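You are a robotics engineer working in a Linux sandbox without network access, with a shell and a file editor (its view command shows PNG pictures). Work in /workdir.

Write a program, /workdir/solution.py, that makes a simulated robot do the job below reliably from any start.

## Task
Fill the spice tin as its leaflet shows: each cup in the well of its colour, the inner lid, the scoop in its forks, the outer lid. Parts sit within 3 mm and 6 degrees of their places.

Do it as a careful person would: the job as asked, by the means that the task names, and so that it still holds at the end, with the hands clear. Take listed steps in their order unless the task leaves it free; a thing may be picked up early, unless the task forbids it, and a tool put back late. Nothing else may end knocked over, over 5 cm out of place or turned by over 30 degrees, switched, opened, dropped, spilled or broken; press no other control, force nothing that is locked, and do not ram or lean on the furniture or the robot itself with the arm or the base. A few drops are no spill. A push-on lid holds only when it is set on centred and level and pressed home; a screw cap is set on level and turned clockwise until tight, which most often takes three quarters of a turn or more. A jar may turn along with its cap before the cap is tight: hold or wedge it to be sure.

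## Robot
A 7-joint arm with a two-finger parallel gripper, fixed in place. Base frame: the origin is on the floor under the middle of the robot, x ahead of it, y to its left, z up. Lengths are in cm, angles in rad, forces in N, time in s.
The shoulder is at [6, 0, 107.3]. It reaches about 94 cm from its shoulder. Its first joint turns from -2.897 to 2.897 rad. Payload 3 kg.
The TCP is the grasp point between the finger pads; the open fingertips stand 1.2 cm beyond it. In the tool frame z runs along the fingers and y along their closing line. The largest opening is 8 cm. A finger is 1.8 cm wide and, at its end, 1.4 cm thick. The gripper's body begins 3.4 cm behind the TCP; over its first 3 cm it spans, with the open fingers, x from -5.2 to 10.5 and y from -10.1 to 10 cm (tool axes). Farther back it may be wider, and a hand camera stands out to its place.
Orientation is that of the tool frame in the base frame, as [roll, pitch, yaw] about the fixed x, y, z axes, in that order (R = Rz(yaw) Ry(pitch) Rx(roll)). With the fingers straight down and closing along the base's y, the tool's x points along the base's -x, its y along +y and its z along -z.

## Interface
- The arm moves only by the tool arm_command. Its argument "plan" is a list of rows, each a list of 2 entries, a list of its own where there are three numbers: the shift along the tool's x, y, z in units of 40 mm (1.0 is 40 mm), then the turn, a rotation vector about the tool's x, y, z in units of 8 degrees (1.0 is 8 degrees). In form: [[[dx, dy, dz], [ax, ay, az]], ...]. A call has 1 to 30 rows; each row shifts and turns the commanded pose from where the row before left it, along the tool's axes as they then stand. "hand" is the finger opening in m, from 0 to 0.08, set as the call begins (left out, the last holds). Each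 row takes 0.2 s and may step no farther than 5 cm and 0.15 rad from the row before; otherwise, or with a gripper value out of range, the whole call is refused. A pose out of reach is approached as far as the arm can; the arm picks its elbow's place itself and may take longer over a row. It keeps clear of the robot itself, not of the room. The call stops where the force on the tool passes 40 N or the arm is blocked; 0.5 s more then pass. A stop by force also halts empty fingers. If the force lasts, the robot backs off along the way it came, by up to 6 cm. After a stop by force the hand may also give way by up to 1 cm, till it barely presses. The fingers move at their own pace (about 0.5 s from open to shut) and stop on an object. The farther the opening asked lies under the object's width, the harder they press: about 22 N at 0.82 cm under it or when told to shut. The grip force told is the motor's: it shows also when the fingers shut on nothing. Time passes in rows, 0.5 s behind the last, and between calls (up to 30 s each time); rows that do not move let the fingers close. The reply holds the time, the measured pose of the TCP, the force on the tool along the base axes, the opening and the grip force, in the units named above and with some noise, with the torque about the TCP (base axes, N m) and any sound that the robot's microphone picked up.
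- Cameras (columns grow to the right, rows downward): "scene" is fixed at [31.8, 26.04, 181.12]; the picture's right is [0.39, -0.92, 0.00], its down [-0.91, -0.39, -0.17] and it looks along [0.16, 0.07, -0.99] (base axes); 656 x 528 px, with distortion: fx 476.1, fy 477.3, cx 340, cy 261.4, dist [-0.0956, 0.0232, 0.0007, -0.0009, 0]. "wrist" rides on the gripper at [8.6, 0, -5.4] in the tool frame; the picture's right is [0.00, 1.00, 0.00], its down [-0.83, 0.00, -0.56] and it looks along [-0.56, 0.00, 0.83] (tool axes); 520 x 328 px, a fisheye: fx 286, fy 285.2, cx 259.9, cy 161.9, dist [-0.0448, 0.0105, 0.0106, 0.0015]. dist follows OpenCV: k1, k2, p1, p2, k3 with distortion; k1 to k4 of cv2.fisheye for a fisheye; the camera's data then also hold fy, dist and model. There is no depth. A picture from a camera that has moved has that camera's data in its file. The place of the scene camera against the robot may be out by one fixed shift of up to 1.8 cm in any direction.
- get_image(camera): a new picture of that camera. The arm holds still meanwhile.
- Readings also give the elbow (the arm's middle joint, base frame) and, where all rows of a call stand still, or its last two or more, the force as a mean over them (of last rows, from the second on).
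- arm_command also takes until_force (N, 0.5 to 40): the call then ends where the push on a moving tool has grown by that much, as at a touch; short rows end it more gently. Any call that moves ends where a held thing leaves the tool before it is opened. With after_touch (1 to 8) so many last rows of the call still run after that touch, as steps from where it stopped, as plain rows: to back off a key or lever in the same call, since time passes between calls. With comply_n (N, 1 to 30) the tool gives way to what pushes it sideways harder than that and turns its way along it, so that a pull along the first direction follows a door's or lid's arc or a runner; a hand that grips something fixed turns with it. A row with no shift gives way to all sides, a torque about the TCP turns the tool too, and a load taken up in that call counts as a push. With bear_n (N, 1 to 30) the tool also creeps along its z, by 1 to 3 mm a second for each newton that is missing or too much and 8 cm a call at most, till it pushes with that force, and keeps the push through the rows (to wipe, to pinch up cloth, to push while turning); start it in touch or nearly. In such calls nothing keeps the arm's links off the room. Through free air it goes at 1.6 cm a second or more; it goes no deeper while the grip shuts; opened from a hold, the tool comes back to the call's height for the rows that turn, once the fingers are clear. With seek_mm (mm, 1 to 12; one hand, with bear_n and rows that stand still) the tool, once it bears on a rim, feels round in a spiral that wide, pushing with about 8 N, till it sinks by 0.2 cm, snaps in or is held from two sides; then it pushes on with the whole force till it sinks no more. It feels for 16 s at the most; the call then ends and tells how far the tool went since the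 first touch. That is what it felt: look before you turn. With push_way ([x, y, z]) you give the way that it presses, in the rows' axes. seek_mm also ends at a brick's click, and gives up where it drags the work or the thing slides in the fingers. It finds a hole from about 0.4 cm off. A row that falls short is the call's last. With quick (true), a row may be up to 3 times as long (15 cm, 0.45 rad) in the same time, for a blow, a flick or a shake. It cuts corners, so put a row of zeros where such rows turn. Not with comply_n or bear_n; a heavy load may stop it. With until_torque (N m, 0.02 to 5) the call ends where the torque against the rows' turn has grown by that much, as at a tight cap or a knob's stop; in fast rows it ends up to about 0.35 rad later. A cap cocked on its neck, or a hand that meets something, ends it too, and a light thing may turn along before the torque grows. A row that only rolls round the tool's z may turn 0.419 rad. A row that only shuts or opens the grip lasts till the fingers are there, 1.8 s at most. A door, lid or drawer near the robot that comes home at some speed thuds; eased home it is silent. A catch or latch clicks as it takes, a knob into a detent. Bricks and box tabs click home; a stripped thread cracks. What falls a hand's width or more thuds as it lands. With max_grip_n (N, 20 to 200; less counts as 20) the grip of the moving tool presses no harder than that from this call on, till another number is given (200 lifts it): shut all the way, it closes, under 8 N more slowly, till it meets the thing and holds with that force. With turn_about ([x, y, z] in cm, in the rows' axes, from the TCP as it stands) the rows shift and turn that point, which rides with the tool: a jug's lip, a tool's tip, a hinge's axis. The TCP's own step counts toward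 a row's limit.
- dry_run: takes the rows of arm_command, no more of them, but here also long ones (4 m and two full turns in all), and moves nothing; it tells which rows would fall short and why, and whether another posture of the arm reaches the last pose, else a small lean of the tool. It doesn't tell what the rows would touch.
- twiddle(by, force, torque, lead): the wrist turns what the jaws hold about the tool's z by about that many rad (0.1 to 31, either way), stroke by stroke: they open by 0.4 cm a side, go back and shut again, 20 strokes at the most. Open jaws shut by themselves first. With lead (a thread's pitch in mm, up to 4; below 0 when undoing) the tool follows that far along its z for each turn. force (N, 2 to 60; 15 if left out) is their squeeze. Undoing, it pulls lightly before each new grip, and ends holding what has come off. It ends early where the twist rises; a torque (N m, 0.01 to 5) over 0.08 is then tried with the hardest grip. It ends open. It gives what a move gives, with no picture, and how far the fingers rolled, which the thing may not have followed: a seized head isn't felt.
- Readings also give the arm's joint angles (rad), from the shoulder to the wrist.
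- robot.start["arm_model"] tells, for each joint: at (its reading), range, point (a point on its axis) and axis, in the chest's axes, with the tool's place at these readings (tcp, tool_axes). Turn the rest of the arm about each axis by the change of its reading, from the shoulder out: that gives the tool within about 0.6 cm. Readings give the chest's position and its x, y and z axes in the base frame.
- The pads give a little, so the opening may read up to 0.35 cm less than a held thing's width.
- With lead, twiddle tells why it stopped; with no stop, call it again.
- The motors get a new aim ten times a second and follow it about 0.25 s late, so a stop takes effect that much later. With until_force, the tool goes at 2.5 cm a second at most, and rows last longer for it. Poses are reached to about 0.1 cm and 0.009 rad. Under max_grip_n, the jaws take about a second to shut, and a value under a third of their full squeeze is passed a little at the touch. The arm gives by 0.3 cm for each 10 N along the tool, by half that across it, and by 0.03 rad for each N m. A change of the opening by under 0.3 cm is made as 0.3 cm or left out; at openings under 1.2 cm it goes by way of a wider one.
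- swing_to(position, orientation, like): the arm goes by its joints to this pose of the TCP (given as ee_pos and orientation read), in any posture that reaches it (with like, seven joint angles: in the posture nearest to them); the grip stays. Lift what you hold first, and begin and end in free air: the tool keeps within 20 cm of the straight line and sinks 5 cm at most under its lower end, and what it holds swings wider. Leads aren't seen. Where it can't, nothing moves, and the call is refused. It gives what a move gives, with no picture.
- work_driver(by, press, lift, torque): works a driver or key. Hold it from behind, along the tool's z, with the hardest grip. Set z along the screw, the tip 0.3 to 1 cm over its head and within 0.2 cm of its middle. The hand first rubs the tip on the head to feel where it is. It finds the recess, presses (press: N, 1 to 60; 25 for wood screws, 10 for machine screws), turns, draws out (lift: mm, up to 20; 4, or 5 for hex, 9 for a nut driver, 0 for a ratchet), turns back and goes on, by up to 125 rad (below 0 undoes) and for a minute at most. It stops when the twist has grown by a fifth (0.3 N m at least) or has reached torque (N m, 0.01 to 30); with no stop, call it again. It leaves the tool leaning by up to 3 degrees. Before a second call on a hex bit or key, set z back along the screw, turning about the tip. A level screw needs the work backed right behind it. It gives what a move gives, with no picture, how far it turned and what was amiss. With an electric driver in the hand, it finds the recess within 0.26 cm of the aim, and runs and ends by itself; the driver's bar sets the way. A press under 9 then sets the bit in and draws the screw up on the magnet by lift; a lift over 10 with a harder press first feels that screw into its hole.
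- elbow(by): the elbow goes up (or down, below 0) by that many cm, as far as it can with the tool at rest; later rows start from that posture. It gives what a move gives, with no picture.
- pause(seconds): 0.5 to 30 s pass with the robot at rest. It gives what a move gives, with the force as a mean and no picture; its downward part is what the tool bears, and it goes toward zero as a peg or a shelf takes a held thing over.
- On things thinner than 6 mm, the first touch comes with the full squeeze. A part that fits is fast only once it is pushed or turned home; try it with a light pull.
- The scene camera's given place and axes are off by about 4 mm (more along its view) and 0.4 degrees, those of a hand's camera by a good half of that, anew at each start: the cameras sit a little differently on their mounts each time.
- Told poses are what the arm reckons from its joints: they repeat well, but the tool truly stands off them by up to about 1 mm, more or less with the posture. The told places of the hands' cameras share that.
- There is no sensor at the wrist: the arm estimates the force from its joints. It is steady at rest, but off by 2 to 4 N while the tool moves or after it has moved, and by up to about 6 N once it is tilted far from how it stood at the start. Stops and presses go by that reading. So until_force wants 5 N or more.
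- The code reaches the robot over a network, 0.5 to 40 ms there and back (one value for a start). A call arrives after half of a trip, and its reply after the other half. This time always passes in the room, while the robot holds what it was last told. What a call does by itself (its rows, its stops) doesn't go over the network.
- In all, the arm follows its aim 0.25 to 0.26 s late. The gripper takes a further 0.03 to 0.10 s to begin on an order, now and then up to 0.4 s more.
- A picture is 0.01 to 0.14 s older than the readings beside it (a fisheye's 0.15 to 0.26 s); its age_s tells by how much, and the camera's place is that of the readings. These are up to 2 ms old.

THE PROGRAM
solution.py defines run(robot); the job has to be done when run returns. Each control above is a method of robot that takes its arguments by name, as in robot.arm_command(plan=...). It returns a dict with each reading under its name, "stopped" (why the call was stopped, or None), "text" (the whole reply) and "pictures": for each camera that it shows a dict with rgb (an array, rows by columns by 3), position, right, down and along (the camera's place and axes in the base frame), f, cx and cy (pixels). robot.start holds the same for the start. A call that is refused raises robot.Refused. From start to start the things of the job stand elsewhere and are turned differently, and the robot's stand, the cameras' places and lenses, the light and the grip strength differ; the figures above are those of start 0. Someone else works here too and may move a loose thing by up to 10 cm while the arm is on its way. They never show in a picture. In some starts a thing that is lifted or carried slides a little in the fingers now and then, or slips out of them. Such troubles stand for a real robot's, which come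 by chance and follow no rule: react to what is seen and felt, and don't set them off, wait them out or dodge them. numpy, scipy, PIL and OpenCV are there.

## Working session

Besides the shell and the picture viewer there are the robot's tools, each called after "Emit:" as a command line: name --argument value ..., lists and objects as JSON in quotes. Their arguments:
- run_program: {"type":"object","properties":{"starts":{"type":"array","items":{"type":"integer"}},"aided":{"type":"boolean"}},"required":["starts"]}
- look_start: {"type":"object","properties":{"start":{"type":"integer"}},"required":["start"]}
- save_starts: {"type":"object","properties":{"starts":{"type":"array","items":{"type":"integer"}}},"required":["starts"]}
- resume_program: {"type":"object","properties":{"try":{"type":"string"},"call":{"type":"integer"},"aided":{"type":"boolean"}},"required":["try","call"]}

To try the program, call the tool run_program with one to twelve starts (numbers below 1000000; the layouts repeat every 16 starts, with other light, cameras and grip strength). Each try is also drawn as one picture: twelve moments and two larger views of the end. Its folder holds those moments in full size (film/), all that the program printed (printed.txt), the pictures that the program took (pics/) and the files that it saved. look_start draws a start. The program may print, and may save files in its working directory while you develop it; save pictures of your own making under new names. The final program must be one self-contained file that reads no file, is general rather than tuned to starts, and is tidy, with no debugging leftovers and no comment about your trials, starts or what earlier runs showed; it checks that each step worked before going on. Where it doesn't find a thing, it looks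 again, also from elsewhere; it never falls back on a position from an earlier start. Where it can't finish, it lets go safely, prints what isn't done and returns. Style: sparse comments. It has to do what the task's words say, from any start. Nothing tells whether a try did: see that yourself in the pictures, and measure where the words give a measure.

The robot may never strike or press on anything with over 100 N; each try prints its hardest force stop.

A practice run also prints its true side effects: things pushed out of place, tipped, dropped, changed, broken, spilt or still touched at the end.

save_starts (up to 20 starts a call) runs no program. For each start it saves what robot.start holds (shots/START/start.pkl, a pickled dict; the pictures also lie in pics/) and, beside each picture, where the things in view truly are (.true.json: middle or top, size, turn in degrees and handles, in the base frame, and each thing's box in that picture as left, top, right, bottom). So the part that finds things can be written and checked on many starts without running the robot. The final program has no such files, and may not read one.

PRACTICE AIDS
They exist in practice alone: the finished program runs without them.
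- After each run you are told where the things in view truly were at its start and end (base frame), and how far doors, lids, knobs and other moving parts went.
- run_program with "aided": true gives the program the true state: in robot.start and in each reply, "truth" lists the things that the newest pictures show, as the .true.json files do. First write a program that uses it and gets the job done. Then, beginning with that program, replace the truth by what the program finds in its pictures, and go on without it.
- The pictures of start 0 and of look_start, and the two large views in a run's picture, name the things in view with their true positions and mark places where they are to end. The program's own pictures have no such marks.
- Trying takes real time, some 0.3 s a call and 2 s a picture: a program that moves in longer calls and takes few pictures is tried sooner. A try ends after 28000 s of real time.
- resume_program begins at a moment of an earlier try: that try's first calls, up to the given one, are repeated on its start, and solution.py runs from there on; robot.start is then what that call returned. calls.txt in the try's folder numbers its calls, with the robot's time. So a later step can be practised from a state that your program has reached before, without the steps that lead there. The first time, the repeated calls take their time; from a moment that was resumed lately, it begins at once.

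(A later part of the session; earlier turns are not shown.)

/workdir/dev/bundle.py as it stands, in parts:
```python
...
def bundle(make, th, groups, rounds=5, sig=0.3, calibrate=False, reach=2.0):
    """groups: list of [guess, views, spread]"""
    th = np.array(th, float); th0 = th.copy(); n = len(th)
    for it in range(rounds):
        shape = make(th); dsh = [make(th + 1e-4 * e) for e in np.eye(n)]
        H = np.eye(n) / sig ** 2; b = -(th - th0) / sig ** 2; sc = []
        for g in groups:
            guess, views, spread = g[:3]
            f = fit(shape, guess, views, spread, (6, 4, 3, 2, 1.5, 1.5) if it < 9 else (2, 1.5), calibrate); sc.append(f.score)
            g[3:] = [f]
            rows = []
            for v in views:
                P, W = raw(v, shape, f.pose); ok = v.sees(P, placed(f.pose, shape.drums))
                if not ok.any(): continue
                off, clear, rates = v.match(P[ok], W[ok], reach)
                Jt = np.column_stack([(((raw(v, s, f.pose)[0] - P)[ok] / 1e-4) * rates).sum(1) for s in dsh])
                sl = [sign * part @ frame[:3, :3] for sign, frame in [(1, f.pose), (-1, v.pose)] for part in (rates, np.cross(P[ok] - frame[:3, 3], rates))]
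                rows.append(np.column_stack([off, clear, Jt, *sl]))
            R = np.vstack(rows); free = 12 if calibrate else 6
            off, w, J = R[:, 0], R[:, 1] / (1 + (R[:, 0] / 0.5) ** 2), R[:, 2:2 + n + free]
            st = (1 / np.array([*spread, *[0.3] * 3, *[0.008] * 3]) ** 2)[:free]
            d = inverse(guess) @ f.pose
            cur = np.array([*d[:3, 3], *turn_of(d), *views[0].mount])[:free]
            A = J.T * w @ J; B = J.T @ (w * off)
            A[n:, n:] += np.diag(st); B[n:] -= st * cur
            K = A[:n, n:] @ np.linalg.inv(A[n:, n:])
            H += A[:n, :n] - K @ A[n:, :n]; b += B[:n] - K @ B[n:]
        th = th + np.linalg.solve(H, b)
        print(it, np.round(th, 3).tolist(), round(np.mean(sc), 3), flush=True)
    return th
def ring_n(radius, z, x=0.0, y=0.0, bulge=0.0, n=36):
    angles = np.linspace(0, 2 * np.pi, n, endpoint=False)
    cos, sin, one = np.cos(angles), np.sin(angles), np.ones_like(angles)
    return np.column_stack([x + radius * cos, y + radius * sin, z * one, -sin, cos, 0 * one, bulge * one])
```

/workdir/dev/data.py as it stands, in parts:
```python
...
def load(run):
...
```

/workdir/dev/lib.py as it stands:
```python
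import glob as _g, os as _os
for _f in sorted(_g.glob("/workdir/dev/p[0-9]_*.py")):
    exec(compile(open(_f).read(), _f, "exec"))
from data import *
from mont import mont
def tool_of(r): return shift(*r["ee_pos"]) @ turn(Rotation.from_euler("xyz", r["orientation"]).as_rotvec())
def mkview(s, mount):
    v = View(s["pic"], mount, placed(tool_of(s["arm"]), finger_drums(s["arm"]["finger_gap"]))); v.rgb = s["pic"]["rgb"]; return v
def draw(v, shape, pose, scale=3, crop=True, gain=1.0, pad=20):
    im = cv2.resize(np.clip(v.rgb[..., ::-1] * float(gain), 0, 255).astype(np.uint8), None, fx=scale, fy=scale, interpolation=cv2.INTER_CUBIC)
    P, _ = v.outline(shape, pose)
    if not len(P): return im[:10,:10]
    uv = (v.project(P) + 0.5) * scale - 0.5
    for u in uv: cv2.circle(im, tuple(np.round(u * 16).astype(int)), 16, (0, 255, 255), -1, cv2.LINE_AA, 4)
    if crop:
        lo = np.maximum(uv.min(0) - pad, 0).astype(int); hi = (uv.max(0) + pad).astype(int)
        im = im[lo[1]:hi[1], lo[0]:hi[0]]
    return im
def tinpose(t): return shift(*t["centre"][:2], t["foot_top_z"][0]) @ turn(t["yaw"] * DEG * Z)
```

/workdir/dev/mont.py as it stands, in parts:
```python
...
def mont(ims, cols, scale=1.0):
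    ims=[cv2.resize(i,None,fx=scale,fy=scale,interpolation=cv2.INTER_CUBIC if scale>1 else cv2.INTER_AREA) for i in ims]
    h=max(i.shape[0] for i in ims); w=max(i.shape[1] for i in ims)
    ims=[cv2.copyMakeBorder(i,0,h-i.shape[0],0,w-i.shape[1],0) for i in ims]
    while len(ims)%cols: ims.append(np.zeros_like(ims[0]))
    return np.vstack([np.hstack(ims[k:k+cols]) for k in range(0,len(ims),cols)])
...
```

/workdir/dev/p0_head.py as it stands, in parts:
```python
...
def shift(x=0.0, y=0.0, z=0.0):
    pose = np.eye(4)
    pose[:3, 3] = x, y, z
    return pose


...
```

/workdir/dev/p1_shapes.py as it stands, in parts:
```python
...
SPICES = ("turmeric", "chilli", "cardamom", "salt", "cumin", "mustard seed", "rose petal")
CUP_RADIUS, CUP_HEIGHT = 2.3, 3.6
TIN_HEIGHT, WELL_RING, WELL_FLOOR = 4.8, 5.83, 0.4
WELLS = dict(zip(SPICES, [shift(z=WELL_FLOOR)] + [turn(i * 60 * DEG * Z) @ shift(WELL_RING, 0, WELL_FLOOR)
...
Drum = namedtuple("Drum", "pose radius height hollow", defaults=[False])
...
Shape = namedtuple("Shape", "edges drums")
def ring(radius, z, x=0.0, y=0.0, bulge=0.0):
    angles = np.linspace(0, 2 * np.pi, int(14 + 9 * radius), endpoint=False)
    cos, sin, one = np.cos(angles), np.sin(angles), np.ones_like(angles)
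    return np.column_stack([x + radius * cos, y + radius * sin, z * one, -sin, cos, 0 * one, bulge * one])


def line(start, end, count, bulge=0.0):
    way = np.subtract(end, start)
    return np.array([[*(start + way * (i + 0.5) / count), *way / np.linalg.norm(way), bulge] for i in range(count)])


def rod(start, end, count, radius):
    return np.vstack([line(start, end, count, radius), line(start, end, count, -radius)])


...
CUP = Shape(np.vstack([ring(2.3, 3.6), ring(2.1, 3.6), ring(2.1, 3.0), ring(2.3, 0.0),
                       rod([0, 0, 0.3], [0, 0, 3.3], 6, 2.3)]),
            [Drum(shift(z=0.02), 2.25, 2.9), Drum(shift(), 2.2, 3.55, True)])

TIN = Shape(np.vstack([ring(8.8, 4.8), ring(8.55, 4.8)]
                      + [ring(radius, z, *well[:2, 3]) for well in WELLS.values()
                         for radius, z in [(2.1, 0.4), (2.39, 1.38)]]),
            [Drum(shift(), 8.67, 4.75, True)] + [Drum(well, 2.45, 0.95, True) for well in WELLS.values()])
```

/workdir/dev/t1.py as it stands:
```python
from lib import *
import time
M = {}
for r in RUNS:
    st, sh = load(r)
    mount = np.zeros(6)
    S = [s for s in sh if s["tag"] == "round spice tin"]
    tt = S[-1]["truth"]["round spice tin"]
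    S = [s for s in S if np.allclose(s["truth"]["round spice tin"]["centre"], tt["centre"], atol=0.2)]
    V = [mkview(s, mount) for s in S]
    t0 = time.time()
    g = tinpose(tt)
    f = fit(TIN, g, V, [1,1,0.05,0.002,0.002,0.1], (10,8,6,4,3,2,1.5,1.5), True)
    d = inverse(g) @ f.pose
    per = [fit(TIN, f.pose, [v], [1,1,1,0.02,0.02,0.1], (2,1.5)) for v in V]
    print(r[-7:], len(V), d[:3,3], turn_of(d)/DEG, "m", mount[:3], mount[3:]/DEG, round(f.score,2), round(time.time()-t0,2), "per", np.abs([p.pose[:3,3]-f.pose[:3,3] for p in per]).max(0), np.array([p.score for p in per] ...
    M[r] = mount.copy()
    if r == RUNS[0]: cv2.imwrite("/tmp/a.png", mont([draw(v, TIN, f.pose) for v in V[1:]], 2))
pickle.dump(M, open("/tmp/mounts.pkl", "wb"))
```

```bash
cd /workdir/dev && python - <<'E'
s=open('p1_shapes.py').read()
s=s.replace("4.8, 5.83, 0.4","4.8, 5.785, 0.4").replace("ring(8.8, 4.8), ring(8.55, 4.8)","ring(8.77, 4.78), ring(8.475, 4.76)").replace("[(2.1, 0.4), (2.39, 1.38)]","[(2.073, 0.41), (2.363, 1.37)]").replace("8.67, 4.75","8.62, 4.72").replace("Drum(well, 2.45, 0.95, True)","Drum(well, 2.42, 0.94, True)")
open('p1_shapes.py','w').write(s)
E
python t1.py | cut -c1-150
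cat > t3.py <<'E'
from bundle import *
M = pickle.load(open("/tmp/mounts.pkl", "rb"))
def make(t):
    ro, zo, ri, zi, rs, zs, rb, rw = t
    return Shape(np.vstack([ring_n(ro, zo), ring_n(ri, zi), ring_n(rs, zs), ring_n(rb, 0), rod([0,0,.3],[0,0,3.3],6,rw)]), CUP.drums)
G = []
for r in RUNS:
    st, sh = load(r)
    for n in SPICES:
        S = [s for s in sh if s["tag"] == n + " cup"]
        t = S[-1]["truth"][n + " cup"]
        if t["tilt"] > 0: continue
        G.append([tinpose(t), [mkview(s, M[r]) for s in S], [0.3,0.3,0.02,0.003,0.003,0.001]])
th = bundle(make, [2.3, 3.6, 2.1, 3.6, 2.1, 3.0, 2.3, 2.3], G, 7)
cv2.imwrite("/tmp/a.png", mont([draw(v, make(th), g[3].pose, 4, gain=1.3) for g in G[:9] for v in g[1]], 6, 0.85))
print(np.array([g[3].score for g in G]))
E
python t3.py
```

```text
start16 5 [ 0.04 -0.02 -0.01] [ 0.12 -0.11 -0.3 ] m [ 0.16 -0.01  0.22] [-0.23 -0.24  0.38] 0.68 0.18 per [0.03 0.01 0.07] [0.63 0.72 0.64 0.7  0.76]
start17 5 [ 0.01 -0.01 -0.05] [ 0.1   0.16 -0.29] m [ 0.03  0.11 -0.12] [-0.14  0.1   0.07] 0.66 0.18 per [0.02 0.01 0.06] [0.64 0.7  0.66 0.71 0.7 ]
start18 3 [ 0.04  0.03 -0.01] [-0.11 -0.09 -0.28] m [ 0.07  0.24 -0.2 ] [-0.26 -0.18  0.18] 0.71 0.1 per [0.06 0.04 0.05] [0.6  0.73 0.79]
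start19 5 [ 0.06  0.03 -0.02] [-0.02  0.03  0.31] m [ 0.11 -0.07  0.04] [-0.31 -0.05  0.07] 0.65 0.19 per [0.02 0.02 0.05] [0.61 0.66 0.64 0.73 0.67]
_start4 3 [ 0.03 -0.04 -0.  ] [ 0.09  0.05 -0.25] m [ 0.   -0.06 -0.44] [-0.16  0.13 -0.04] 0.69 0.1 per [0.02 0.01 0.03] [0.63 0.69 0.73]
start21 5 [ 0.07 -0.03 -0.  ] [ 0.15 -0.03 -0.82] m [-0.02  0.25  0.16] [-0.25 -0.14  0.1 ] 0.7 0.19 per [0.02 0.02 0.06] [0.63 0.74 0.67 0.75 0.79]
_start6 5 [ 0.02  0.08 -0.01] [ 0.07 -0.08  0.21] m [ 0.24  0.07 -0.29] [-0.33 -0.04  0.02] 0.73 0.18 per [0.01 0.   0.04] [0.66 0.75 0.72 0.75 0.8 ]
start23 5 [-0.06 -0.04  0.02] [0.04 0.06 0.22] m [ 0.16 -0.03  0.34] [-0.12  0.24 -0.49] 0.73 0.18 per [0.01 0.01 0.05] [0.69 0.72 0.72 0.78 0.77]
start24 5 [-0.04 -0.03  0.02] [-0.02 -0.    0.27] m [-0.12  0.07 -0.16] [-0.28  0.   -0.14] 0.69 0.17 per [0.03 0.03 0.05] [0.66 0.71 0.68 0.74 0.76]
start25 5 [-0.03 -0.02 -0.  ] [-0.06  0.07  0.29] m [ 0.24 -0.06 -0.01] [-0.21 -0.01 -0.14] 0.72 0.18 per [0.02 0.02 0.04] [0.67 0.73 0.7  0.76 0.78]
start10 5 [ 0.01 -0.03  0.04] [-0.01  0.04 -0.12] m [-0.04  0.05 -0.12] [-0.28  0.21  0.12] 0.71 0.18 per [0.02 0.02 0.07] [0.67 0.71 0.7  0.78 0.77]
start27 5 [-0.05  0.03  0.04] [ 0.04  0.1  -0.01] m [ 0.06 -0.06 -0.37] [-0.21  0.02  0.14] 0.7 0.17 per [0.02 0.01 0.05] [0.65 0.69 0.69 0.77 0.75]
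start28 5 [ 0.04 -0.04 -0.01] [-0.04  0.07 -0.31] m [ 0.1  -0.14  0.3 ] [-0.53 -0.13 -0.3 ] 0.72 0.18 per [0.01 0.02 0.03] [0.68 0.72 0.69 0.76 0.77]
start29 5 [ 0.03  0.06 -0.  ] [-0.04 -0.12 -0.9 ] m [0.36 0.36 0.09] [-0.02 -0.02  0.36] 0.66 0.18 per [0.05 0.02 0.09] [0.62 0.74 0.67 0.67 0.7 ]
start30 5 [-0.02  0.02 -0.04] [-0.09  0.12  0.01] m [0.03 0.04 0.19] [-0.29  0.17  0.29] 0.72 0.18 per [0.02 0.01 0.06] [0.67 0.74 0.72 0.75 0.79]
start15 5 [-0.1   0.04 -0.03] [-0.01  0.    0.54] m [-0.21  0.11 -0.21] [-0.15  0.23 -0.41] 0.69 0.18 per [0.   0.02 0.08] [0.65 0.68 0.66 0.77 0.72]
0 [2.289, 3.593, 2.09, 3.579, 2.099, 3.018, 2.291, 2.312] 0.409
1 [2.283, 3.589, 2.072, 3.536, 2.098, 3.023, 2.279, 2.326] 0.442
2 [2.28, 3.589, 2.058, 3.507, 2.097, 3.017, 2.267, 2.333] 0.499
3 [2.278, 3.592, 2.052, 3.498, 2.095, 3.017, 2.256, 2.338] 0.525
4 [2.277, 3.597, 2.049, 3.497, 2.093, 3.026, 2.247, 2.341] 0.532
5 [2.275, 3.602, 2.047, 3.5, 2.089, 3.047, 2.231, 2.342] 0.54
6 [2.274, 3.605, 2.046, 3.502, 2.085, 3.081, 2.3, 2.343] 0.559
[0.53 0.53 0.56 0.54 0.57 0.53 0.58 0.5  0.55 0.48 0.53 0.55 0.59 0.62 0.51 0.47 0.56 0.51 0.59 0.51 0.53 0.53 0.53 0.52 0.57 0.53 0.57 0.56 0.42 0.62 0.59 0.57 0.54 0.57 0.54 0.61 0.63 0.6  0.63
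 0.63 0.54 0.59 0.59 0.55 0.6  0.57 0.57 0.57 0.6  0.55 0.57 0.55 0.51 0.54 0.59 0.56 0.59 0.49 0.56 0.54 0.6  0.62 0.63 0.59 0.51 0.48 0.5  0.61 0.51 0.55 0.55 0.55 0.61 0.59 0.64 0.55 0.6  0.62
 0.54]
```

View /tmp/a.png

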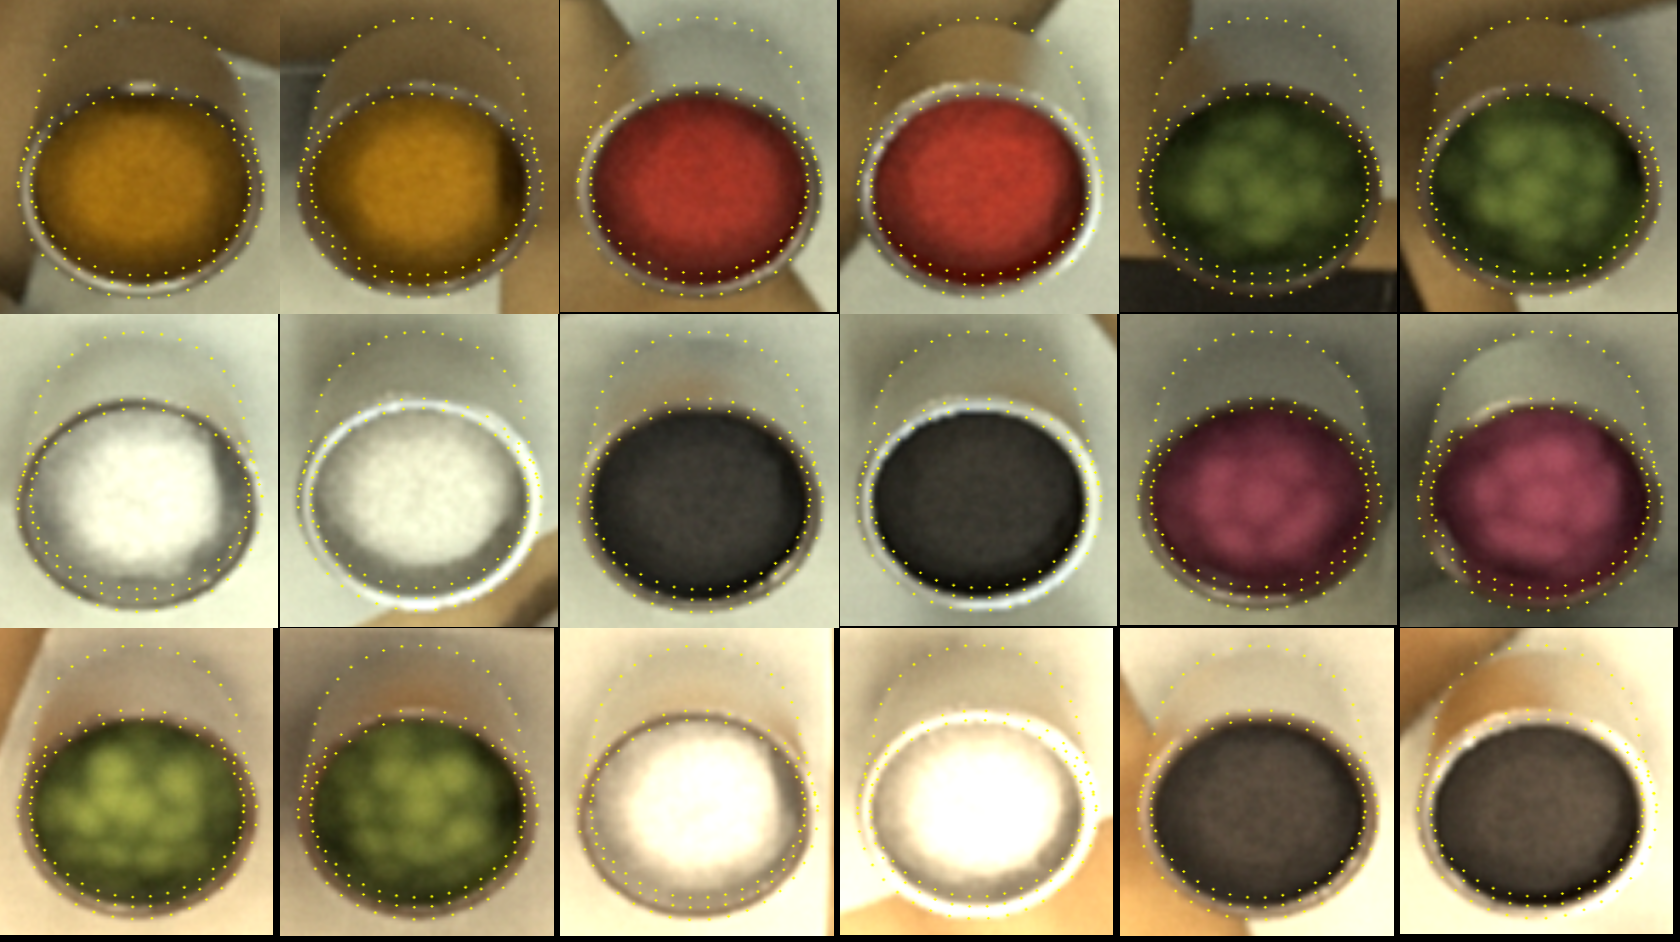

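```bash
cd /workdir/dev && cat > t3.py <<'E'
from bundle import *
M = pickle.load(open("/tmp/mounts.pkl", "rb"))
def make(t):
    ro, zo, bo, ri, zi, bi, rb, zb, rw = t
    return Shape(np.vstack([ring_n(ro, zo, bulge=bo), ring_n(ri, zi, bulge=bi), ring_n(rb, zb), rod([0,0,.6],[0,0,3.0],6,rw)]), [Drum(shift(z=zb+0.02), rb-0.03, 2.8)])
G = []
for r in RUNS:
    st, sh = load(r)
    for n in SPICES:
        S = [s for s in sh if s["tag"] == n + " cup"]
        t = S[-1]["truth"][n + " cup"]
        if t["tilt"] > 0: continue
        G.append([tinpose(t), [mkview(s, M[r]) for s in S], [0.3,0.3,0.02,0.003,0.003,0.001]])
for t0 in ([2.17, 3.5, 0.12, 2.17, 3.5, -0.12, 2.15, 0.0, 2.2],):
    th = bundle(make, t0, G, 9, sig=np.array([.3,.3,.3,.3,.3,.3,.3,.01,.3]))
cv2.imwrite("/tmp/a.png", mont([draw(v, make(th), g[3].pose, 4, gain=1.0) for g in G[20:26] for v in g[1]], 6, 0.85))
import pickle
sh = pickle.load(open("/workdir/runs/005_start14/shots.pkl","rb"))
cv2.imwrite("/tmp/b.png", mont([s["pictures"]["wrist"]["rgb"][...,::-1] for s in sh if "wrist" in s["pictures"]][:9], 3))
E
sed -i 's|H = np.eye(n) / sig \*\* 2;|H = np.diag(np.ones(n) / sig ** 2);|' bundle.py; python t3.py
```

```text
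0 [2.2, 3.54, 0.087, 2.071, 3.502, -0.026, 2.166, -0.006, 2.193] 0.551
1 [2.23, 3.563, 0.055, 2.014, 3.5, 0.028, 2.18, -0.003, 2.156] 0.593
2 [2.258, 3.578, 0.025, 1.983, 3.497, 0.058, 2.192, 0.002, 2.115] 0.612
3 [2.289, 3.589, -0.007, 1.962, 3.494, 0.078, 2.201, 0.006, 2.2] 0.621
4 [2.316, 3.597, -0.034, 1.953, 3.491, 0.087, 2.208, 0.008, 2.167] 0.612
5 [2.34, 3.605, -0.06, 1.945, 3.49, 0.095, 2.212, 0.009, 2.2] 0.623
6 [2.362, 3.613, -0.082, 1.947, 3.49, 0.094, 2.216, 0.01, 2.17] 0.613
7 [2.382, 3.62, -0.102, 1.945, 3.49, 0.096, 2.218, 0.011, 2.2] 0.623
8 [2.4, 3.625, -0.121, 1.943, 3.489, 0.097, 2.22, 0.011, 2.169] 0.614
```

View /tmp/b.png

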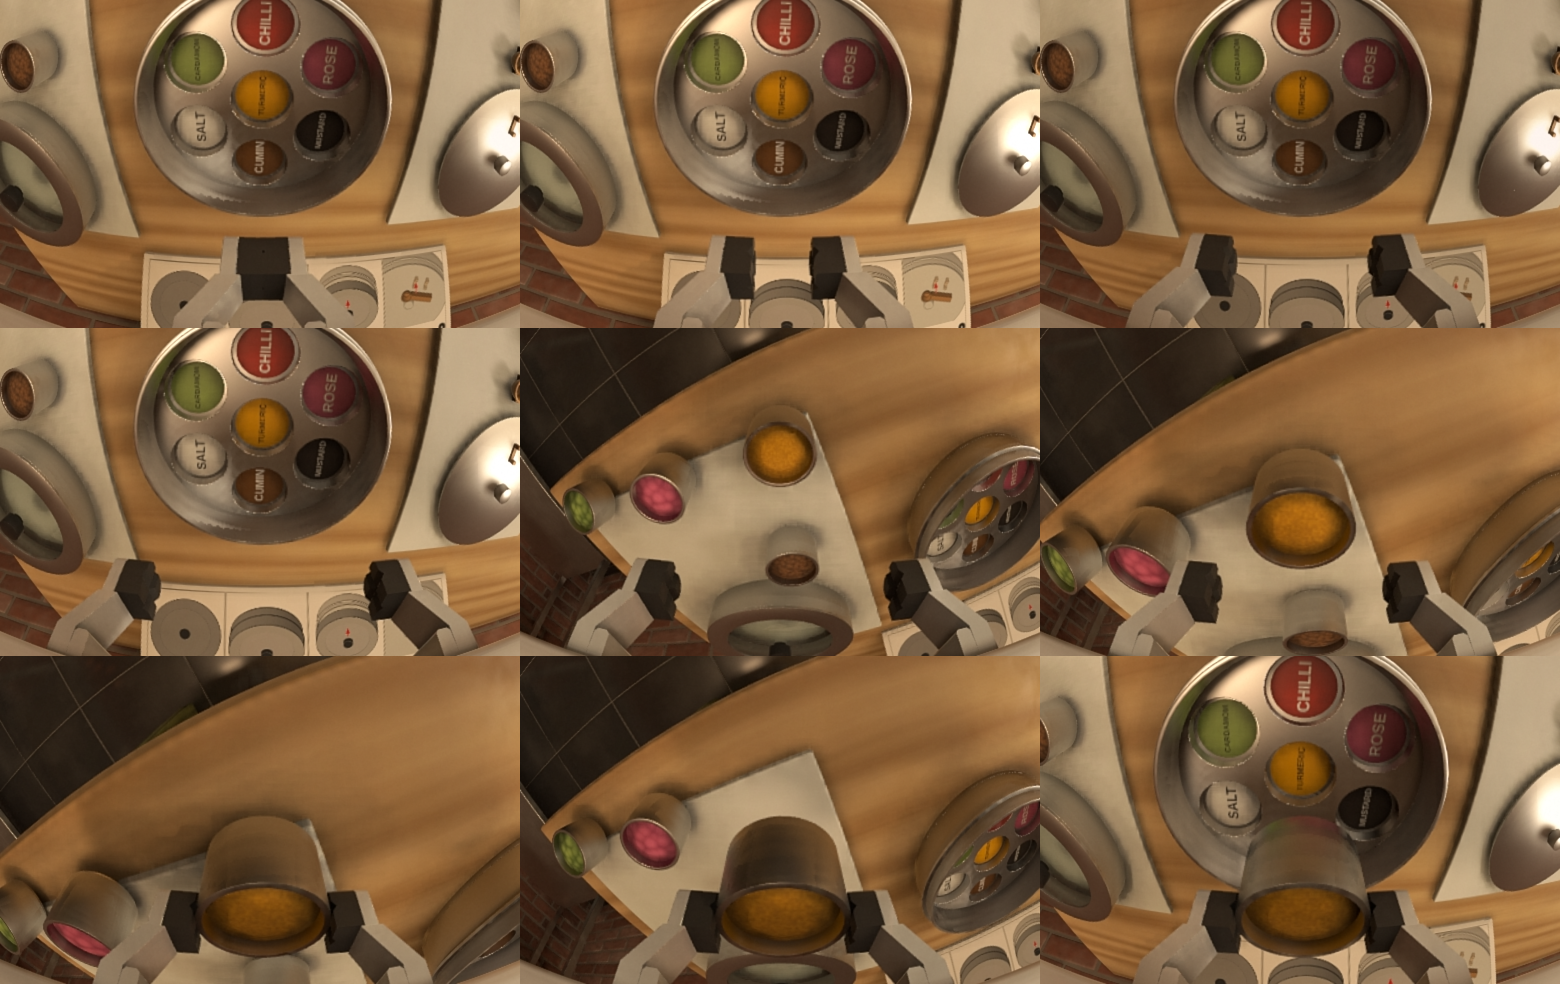

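```bash
cd /workdir/dev && cat > t4.py <<'E'
from bundle import *
M = pickle.load(open("/tmp/mounts.pkl", "rb"))
def fork(x, y, t, out, gap, zb, zt):
    # the top faces of the two prongs and the bed between them
    E = []
    for s in (-1, 1):
        E += [line([x + s * t, y - out, zt], [x + s * t, y - gap, zt], 1), line([x + s * t, y + out, zt], [x + s * t, y + gap, zt], 1),
              line([x - t, y + s * out, zt], [x + t, y + s * out, zt], 2), line([x - t, y + s * gap, zt], [x + t, y + s * gap, zt], 2),
              line([x + s * t, y - out, z0], [x + s * t, y + out, z0], 5), line([x + s * t, y - gap, zb], [x + s * t, y + gap, zb], 3)]
    return np.vstack(E)
z0 = 0.78
def make(t):
    R, z, b, rk, zk, bk, x1, x2, y, tt, out, gap, zb, zt = t
    return Shape(np.vstack([ring_n(R, z, bulge=b, n=90), ring_n(rk, zk, bulge=bk, n=20), fork(x1, y, tt, out, gap, zb, zt), fork(x2, y, tt, out, gap, zb, zt)]), [])
G = []
for r in RUNS:
    st, sh = load(r)
    S = [s for s in sh if s["tag"] == "inner lid"]
    t = S[-1]["truth"]["inner lid"]
    if t["tilt"] > 0: continue
    G.append([tinpose(t), [mkview(s, M[r]) for s in S], [0.3,0.3,0.02,0.003,0.003,0.005]])
print(len(G))
t0 = [8.75, 0.78, 0.0, 0.95, 2.2, 0.0, 0, -2.6, -4.72, 0.3, 1.125, 0.675, 1.06, 1.7]
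th = bundle(make, t0, G, 6, sig=np.array([.3,.3,.001,.3,.3,.001]+[.3]*8))
ims=[]
for g in G[:6]:
    for v in g[1]:
        s = make(th); s = Shape(s.edges[90:], [])
        ims.append(draw(v, s, g[3].pose, 6, pad=40))
cv2.imwrite("/tmp/a.png", mont(ims, 4, 0.8))
E
python t4.py
```

```text
14
0 [8.726, 0.784, -0.0, 0.964, 2.273, -0.0, 0.01, -2.592, -4.706, 0.302, 1.102, 0.69, 1.001, 1.639] 0.648
1 [8.719, 0.789, -0.0, 0.976, 2.323, 0.0, 0.011, -2.59, -4.701, 0.304, 1.094, 0.694, 0.98, 1.621] 0.683
2 [8.717, 0.791, -0.0, 0.984, 2.353, 0.0, 0.011, -2.59, -4.698, 0.306, 1.089, 0.696, 0.969, 1.612] 0.689
3 [8.717, 0.791, -0.0, 0.988, 2.368, 0.0, 0.01, -2.591, -4.697, 0.307, 1.086, 0.696, 0.959, 1.611] 0.691
4 [8.717, 0.79, -0.0, 0.99, 2.375, 0.0, 0.01, -2.591, -4.696, 0.308, 1.086, 0.697, 0.953, 1.608] 0.692
5 [8.717, 0.79, -0.0, 0.991, 2.378, 0.0, 0.01, -2.591, -4.695, 0.309, 1.085, 0.697, 0.948, 1.608] 0.693
```

View /tmp/a.png

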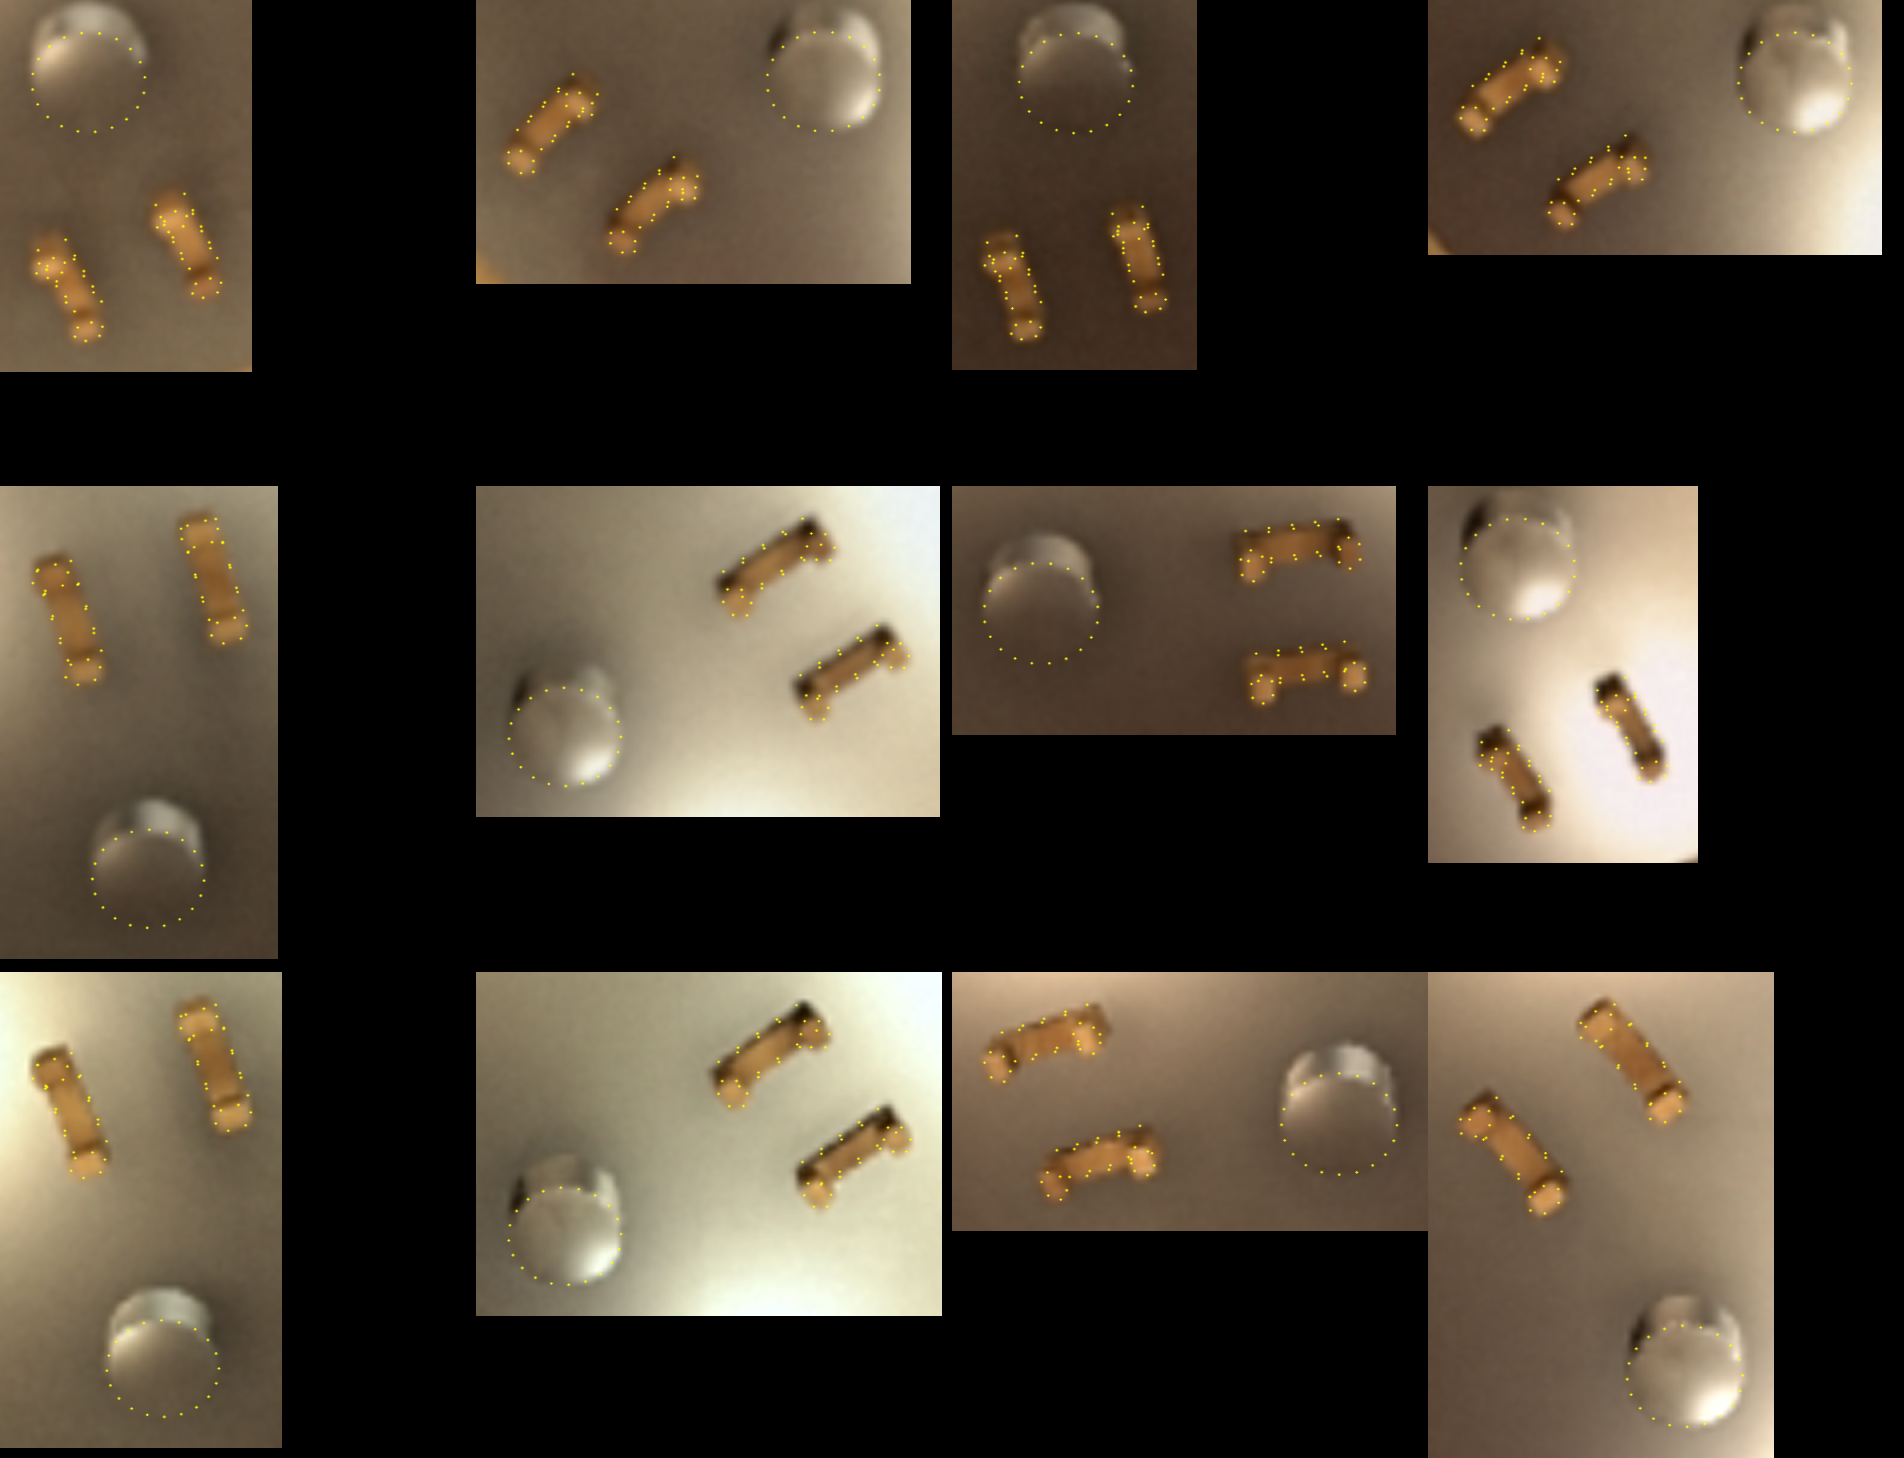

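```bash
cd /workdir/dev && cat > t5.py <<'E'
from bundle import *
M = pickle.load(open("/tmp/mounts.pkl", "rb"))
def groups(name, level=True):
    G = []
    for r in RUNS:
        st, sh = load(r)
        S = [s for s in sh if s["tag"] == name]
        t = S[-1]["truth"][name]
        if t["tilt"] > 0: continue
        g = tinpose(t)
        if "scoop" in name: g[2, 3] = 75.9
        G.append([g, [mkview(s, M[r]) for s in S], [0.3,0.3,0.02,0.003,0.003,0.005]])
    return G
def make(t):
    R, z, b, rw, zw, rk, zk, rk2, zk2, rf = t
    return Shape(np.vstack([ring_n(R, z, bulge=b, n=90), ring_n(rw, zw, n=70), ring_n(rk, zk, n=24), ring_n(rk2, zk2, n=24), ring_n(rf, 0.0, n=90)]), [Drum(shift(z=0.02), rf-0.05, 3.0), Drum(shift(z=zk2+0.03), rk2-0.05, zk-zk2-0.06)])
G = groups("outer lid")
th = bundle(make, [9.2, 3.7, 0.0, 6.5, 3.55, 1.37, 5.8, 1.37, 4.3, 9.2], G, 7, sig=np.array([.3,.3,.001]+[.3]*7))
cv2.imwrite("/tmp/a.png", mont([draw(v, make(th), g[3].pose, 3, gain=1.2) for g in G[:3] for v in g[1]], 3, 0.85))
def make2(t):
    x0, x1, rh, xb, ro, zo, ri, zi = t
    return Shape(np.vstack([rod([x0+0.2,0,0],[x1,0,0],10,rh), ring_n(ro, zo, xb, n=24), ring_n(ri, zi, xb, n=24), line([x0,-.3,.5],[x0,.3,.5],3)]), [])
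G = groups("wooden spice scoop")
th = bundle(make2, [-3.5, 1.0, 0.57, 2.3, 1.22, 0.55, 1.0, 0.55], G, 7)
cv2.imwrite("/tmp/b.png", mont([draw(v, make2(th), g[3].pose, 4, pad=50) for g in G[:8] for v in g[1]], 4, 1.0))
E
python t5.py
```

```text
0 [9.174, 3.763, 0.0, 6.524, 3.578, 1.37, 5.771, 1.34, 4.377, 9.169] 0.653
1 [9.164, 3.781, -0.0, 6.534, 3.585, 1.372, 5.76, 1.329, 4.374, 9.154] 0.718
2 [9.161, 3.787, -0.0, 6.539, 3.585, 1.373, 5.754, 1.323, 4.365, 9.148] 0.728
3 [9.159, 3.789, -0.0, 6.541, 3.586, 1.374, 5.753, 1.319, 4.358, 9.143] 0.729
4 [9.159, 3.789, -0.0, 6.542, 3.586, 1.374, 5.751, 1.319, 4.357, 9.14] 0.73
5 [9.159, 3.79, -0.0, 6.542, 3.586, 1.374, 5.752, 1.319, 4.357, 9.139] 0.729
6 [9.159, 3.789, -0.0, 6.542, 3.586, 1.374, 5.751, 1.319, 4.356, 9.137] 0.729
0 [-3.457, 1.0, 0.59, 2.214, 1.224, 0.569, 0.98, 0.587] 0.593
1 [-3.445, 1.0, 0.606, 2.213, 1.225, 0.576, 0.976, 0.597] 0.673
2 [-3.437, 1.0, 0.617, 2.212, 1.226, 0.579, 0.975, 0.602] 0.69
3 [-3.432, 1.0, 0.626, 2.212, 1.226, 0.576, 0.975, 0.599] 0.694
4 [-3.428, 1.0, 0.631, 2.211, 1.227, 0.574, 0.975, 0.596] 0.698
5 [-3.425, 1.0, 0.636, 2.211, 1.227, 0.568, 0.975, 0.592] 0.698
6 [-3.424, 1.0, 0.64, 2.211, 1.227, 0.566, 0.975, 0.589] 0.7
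```

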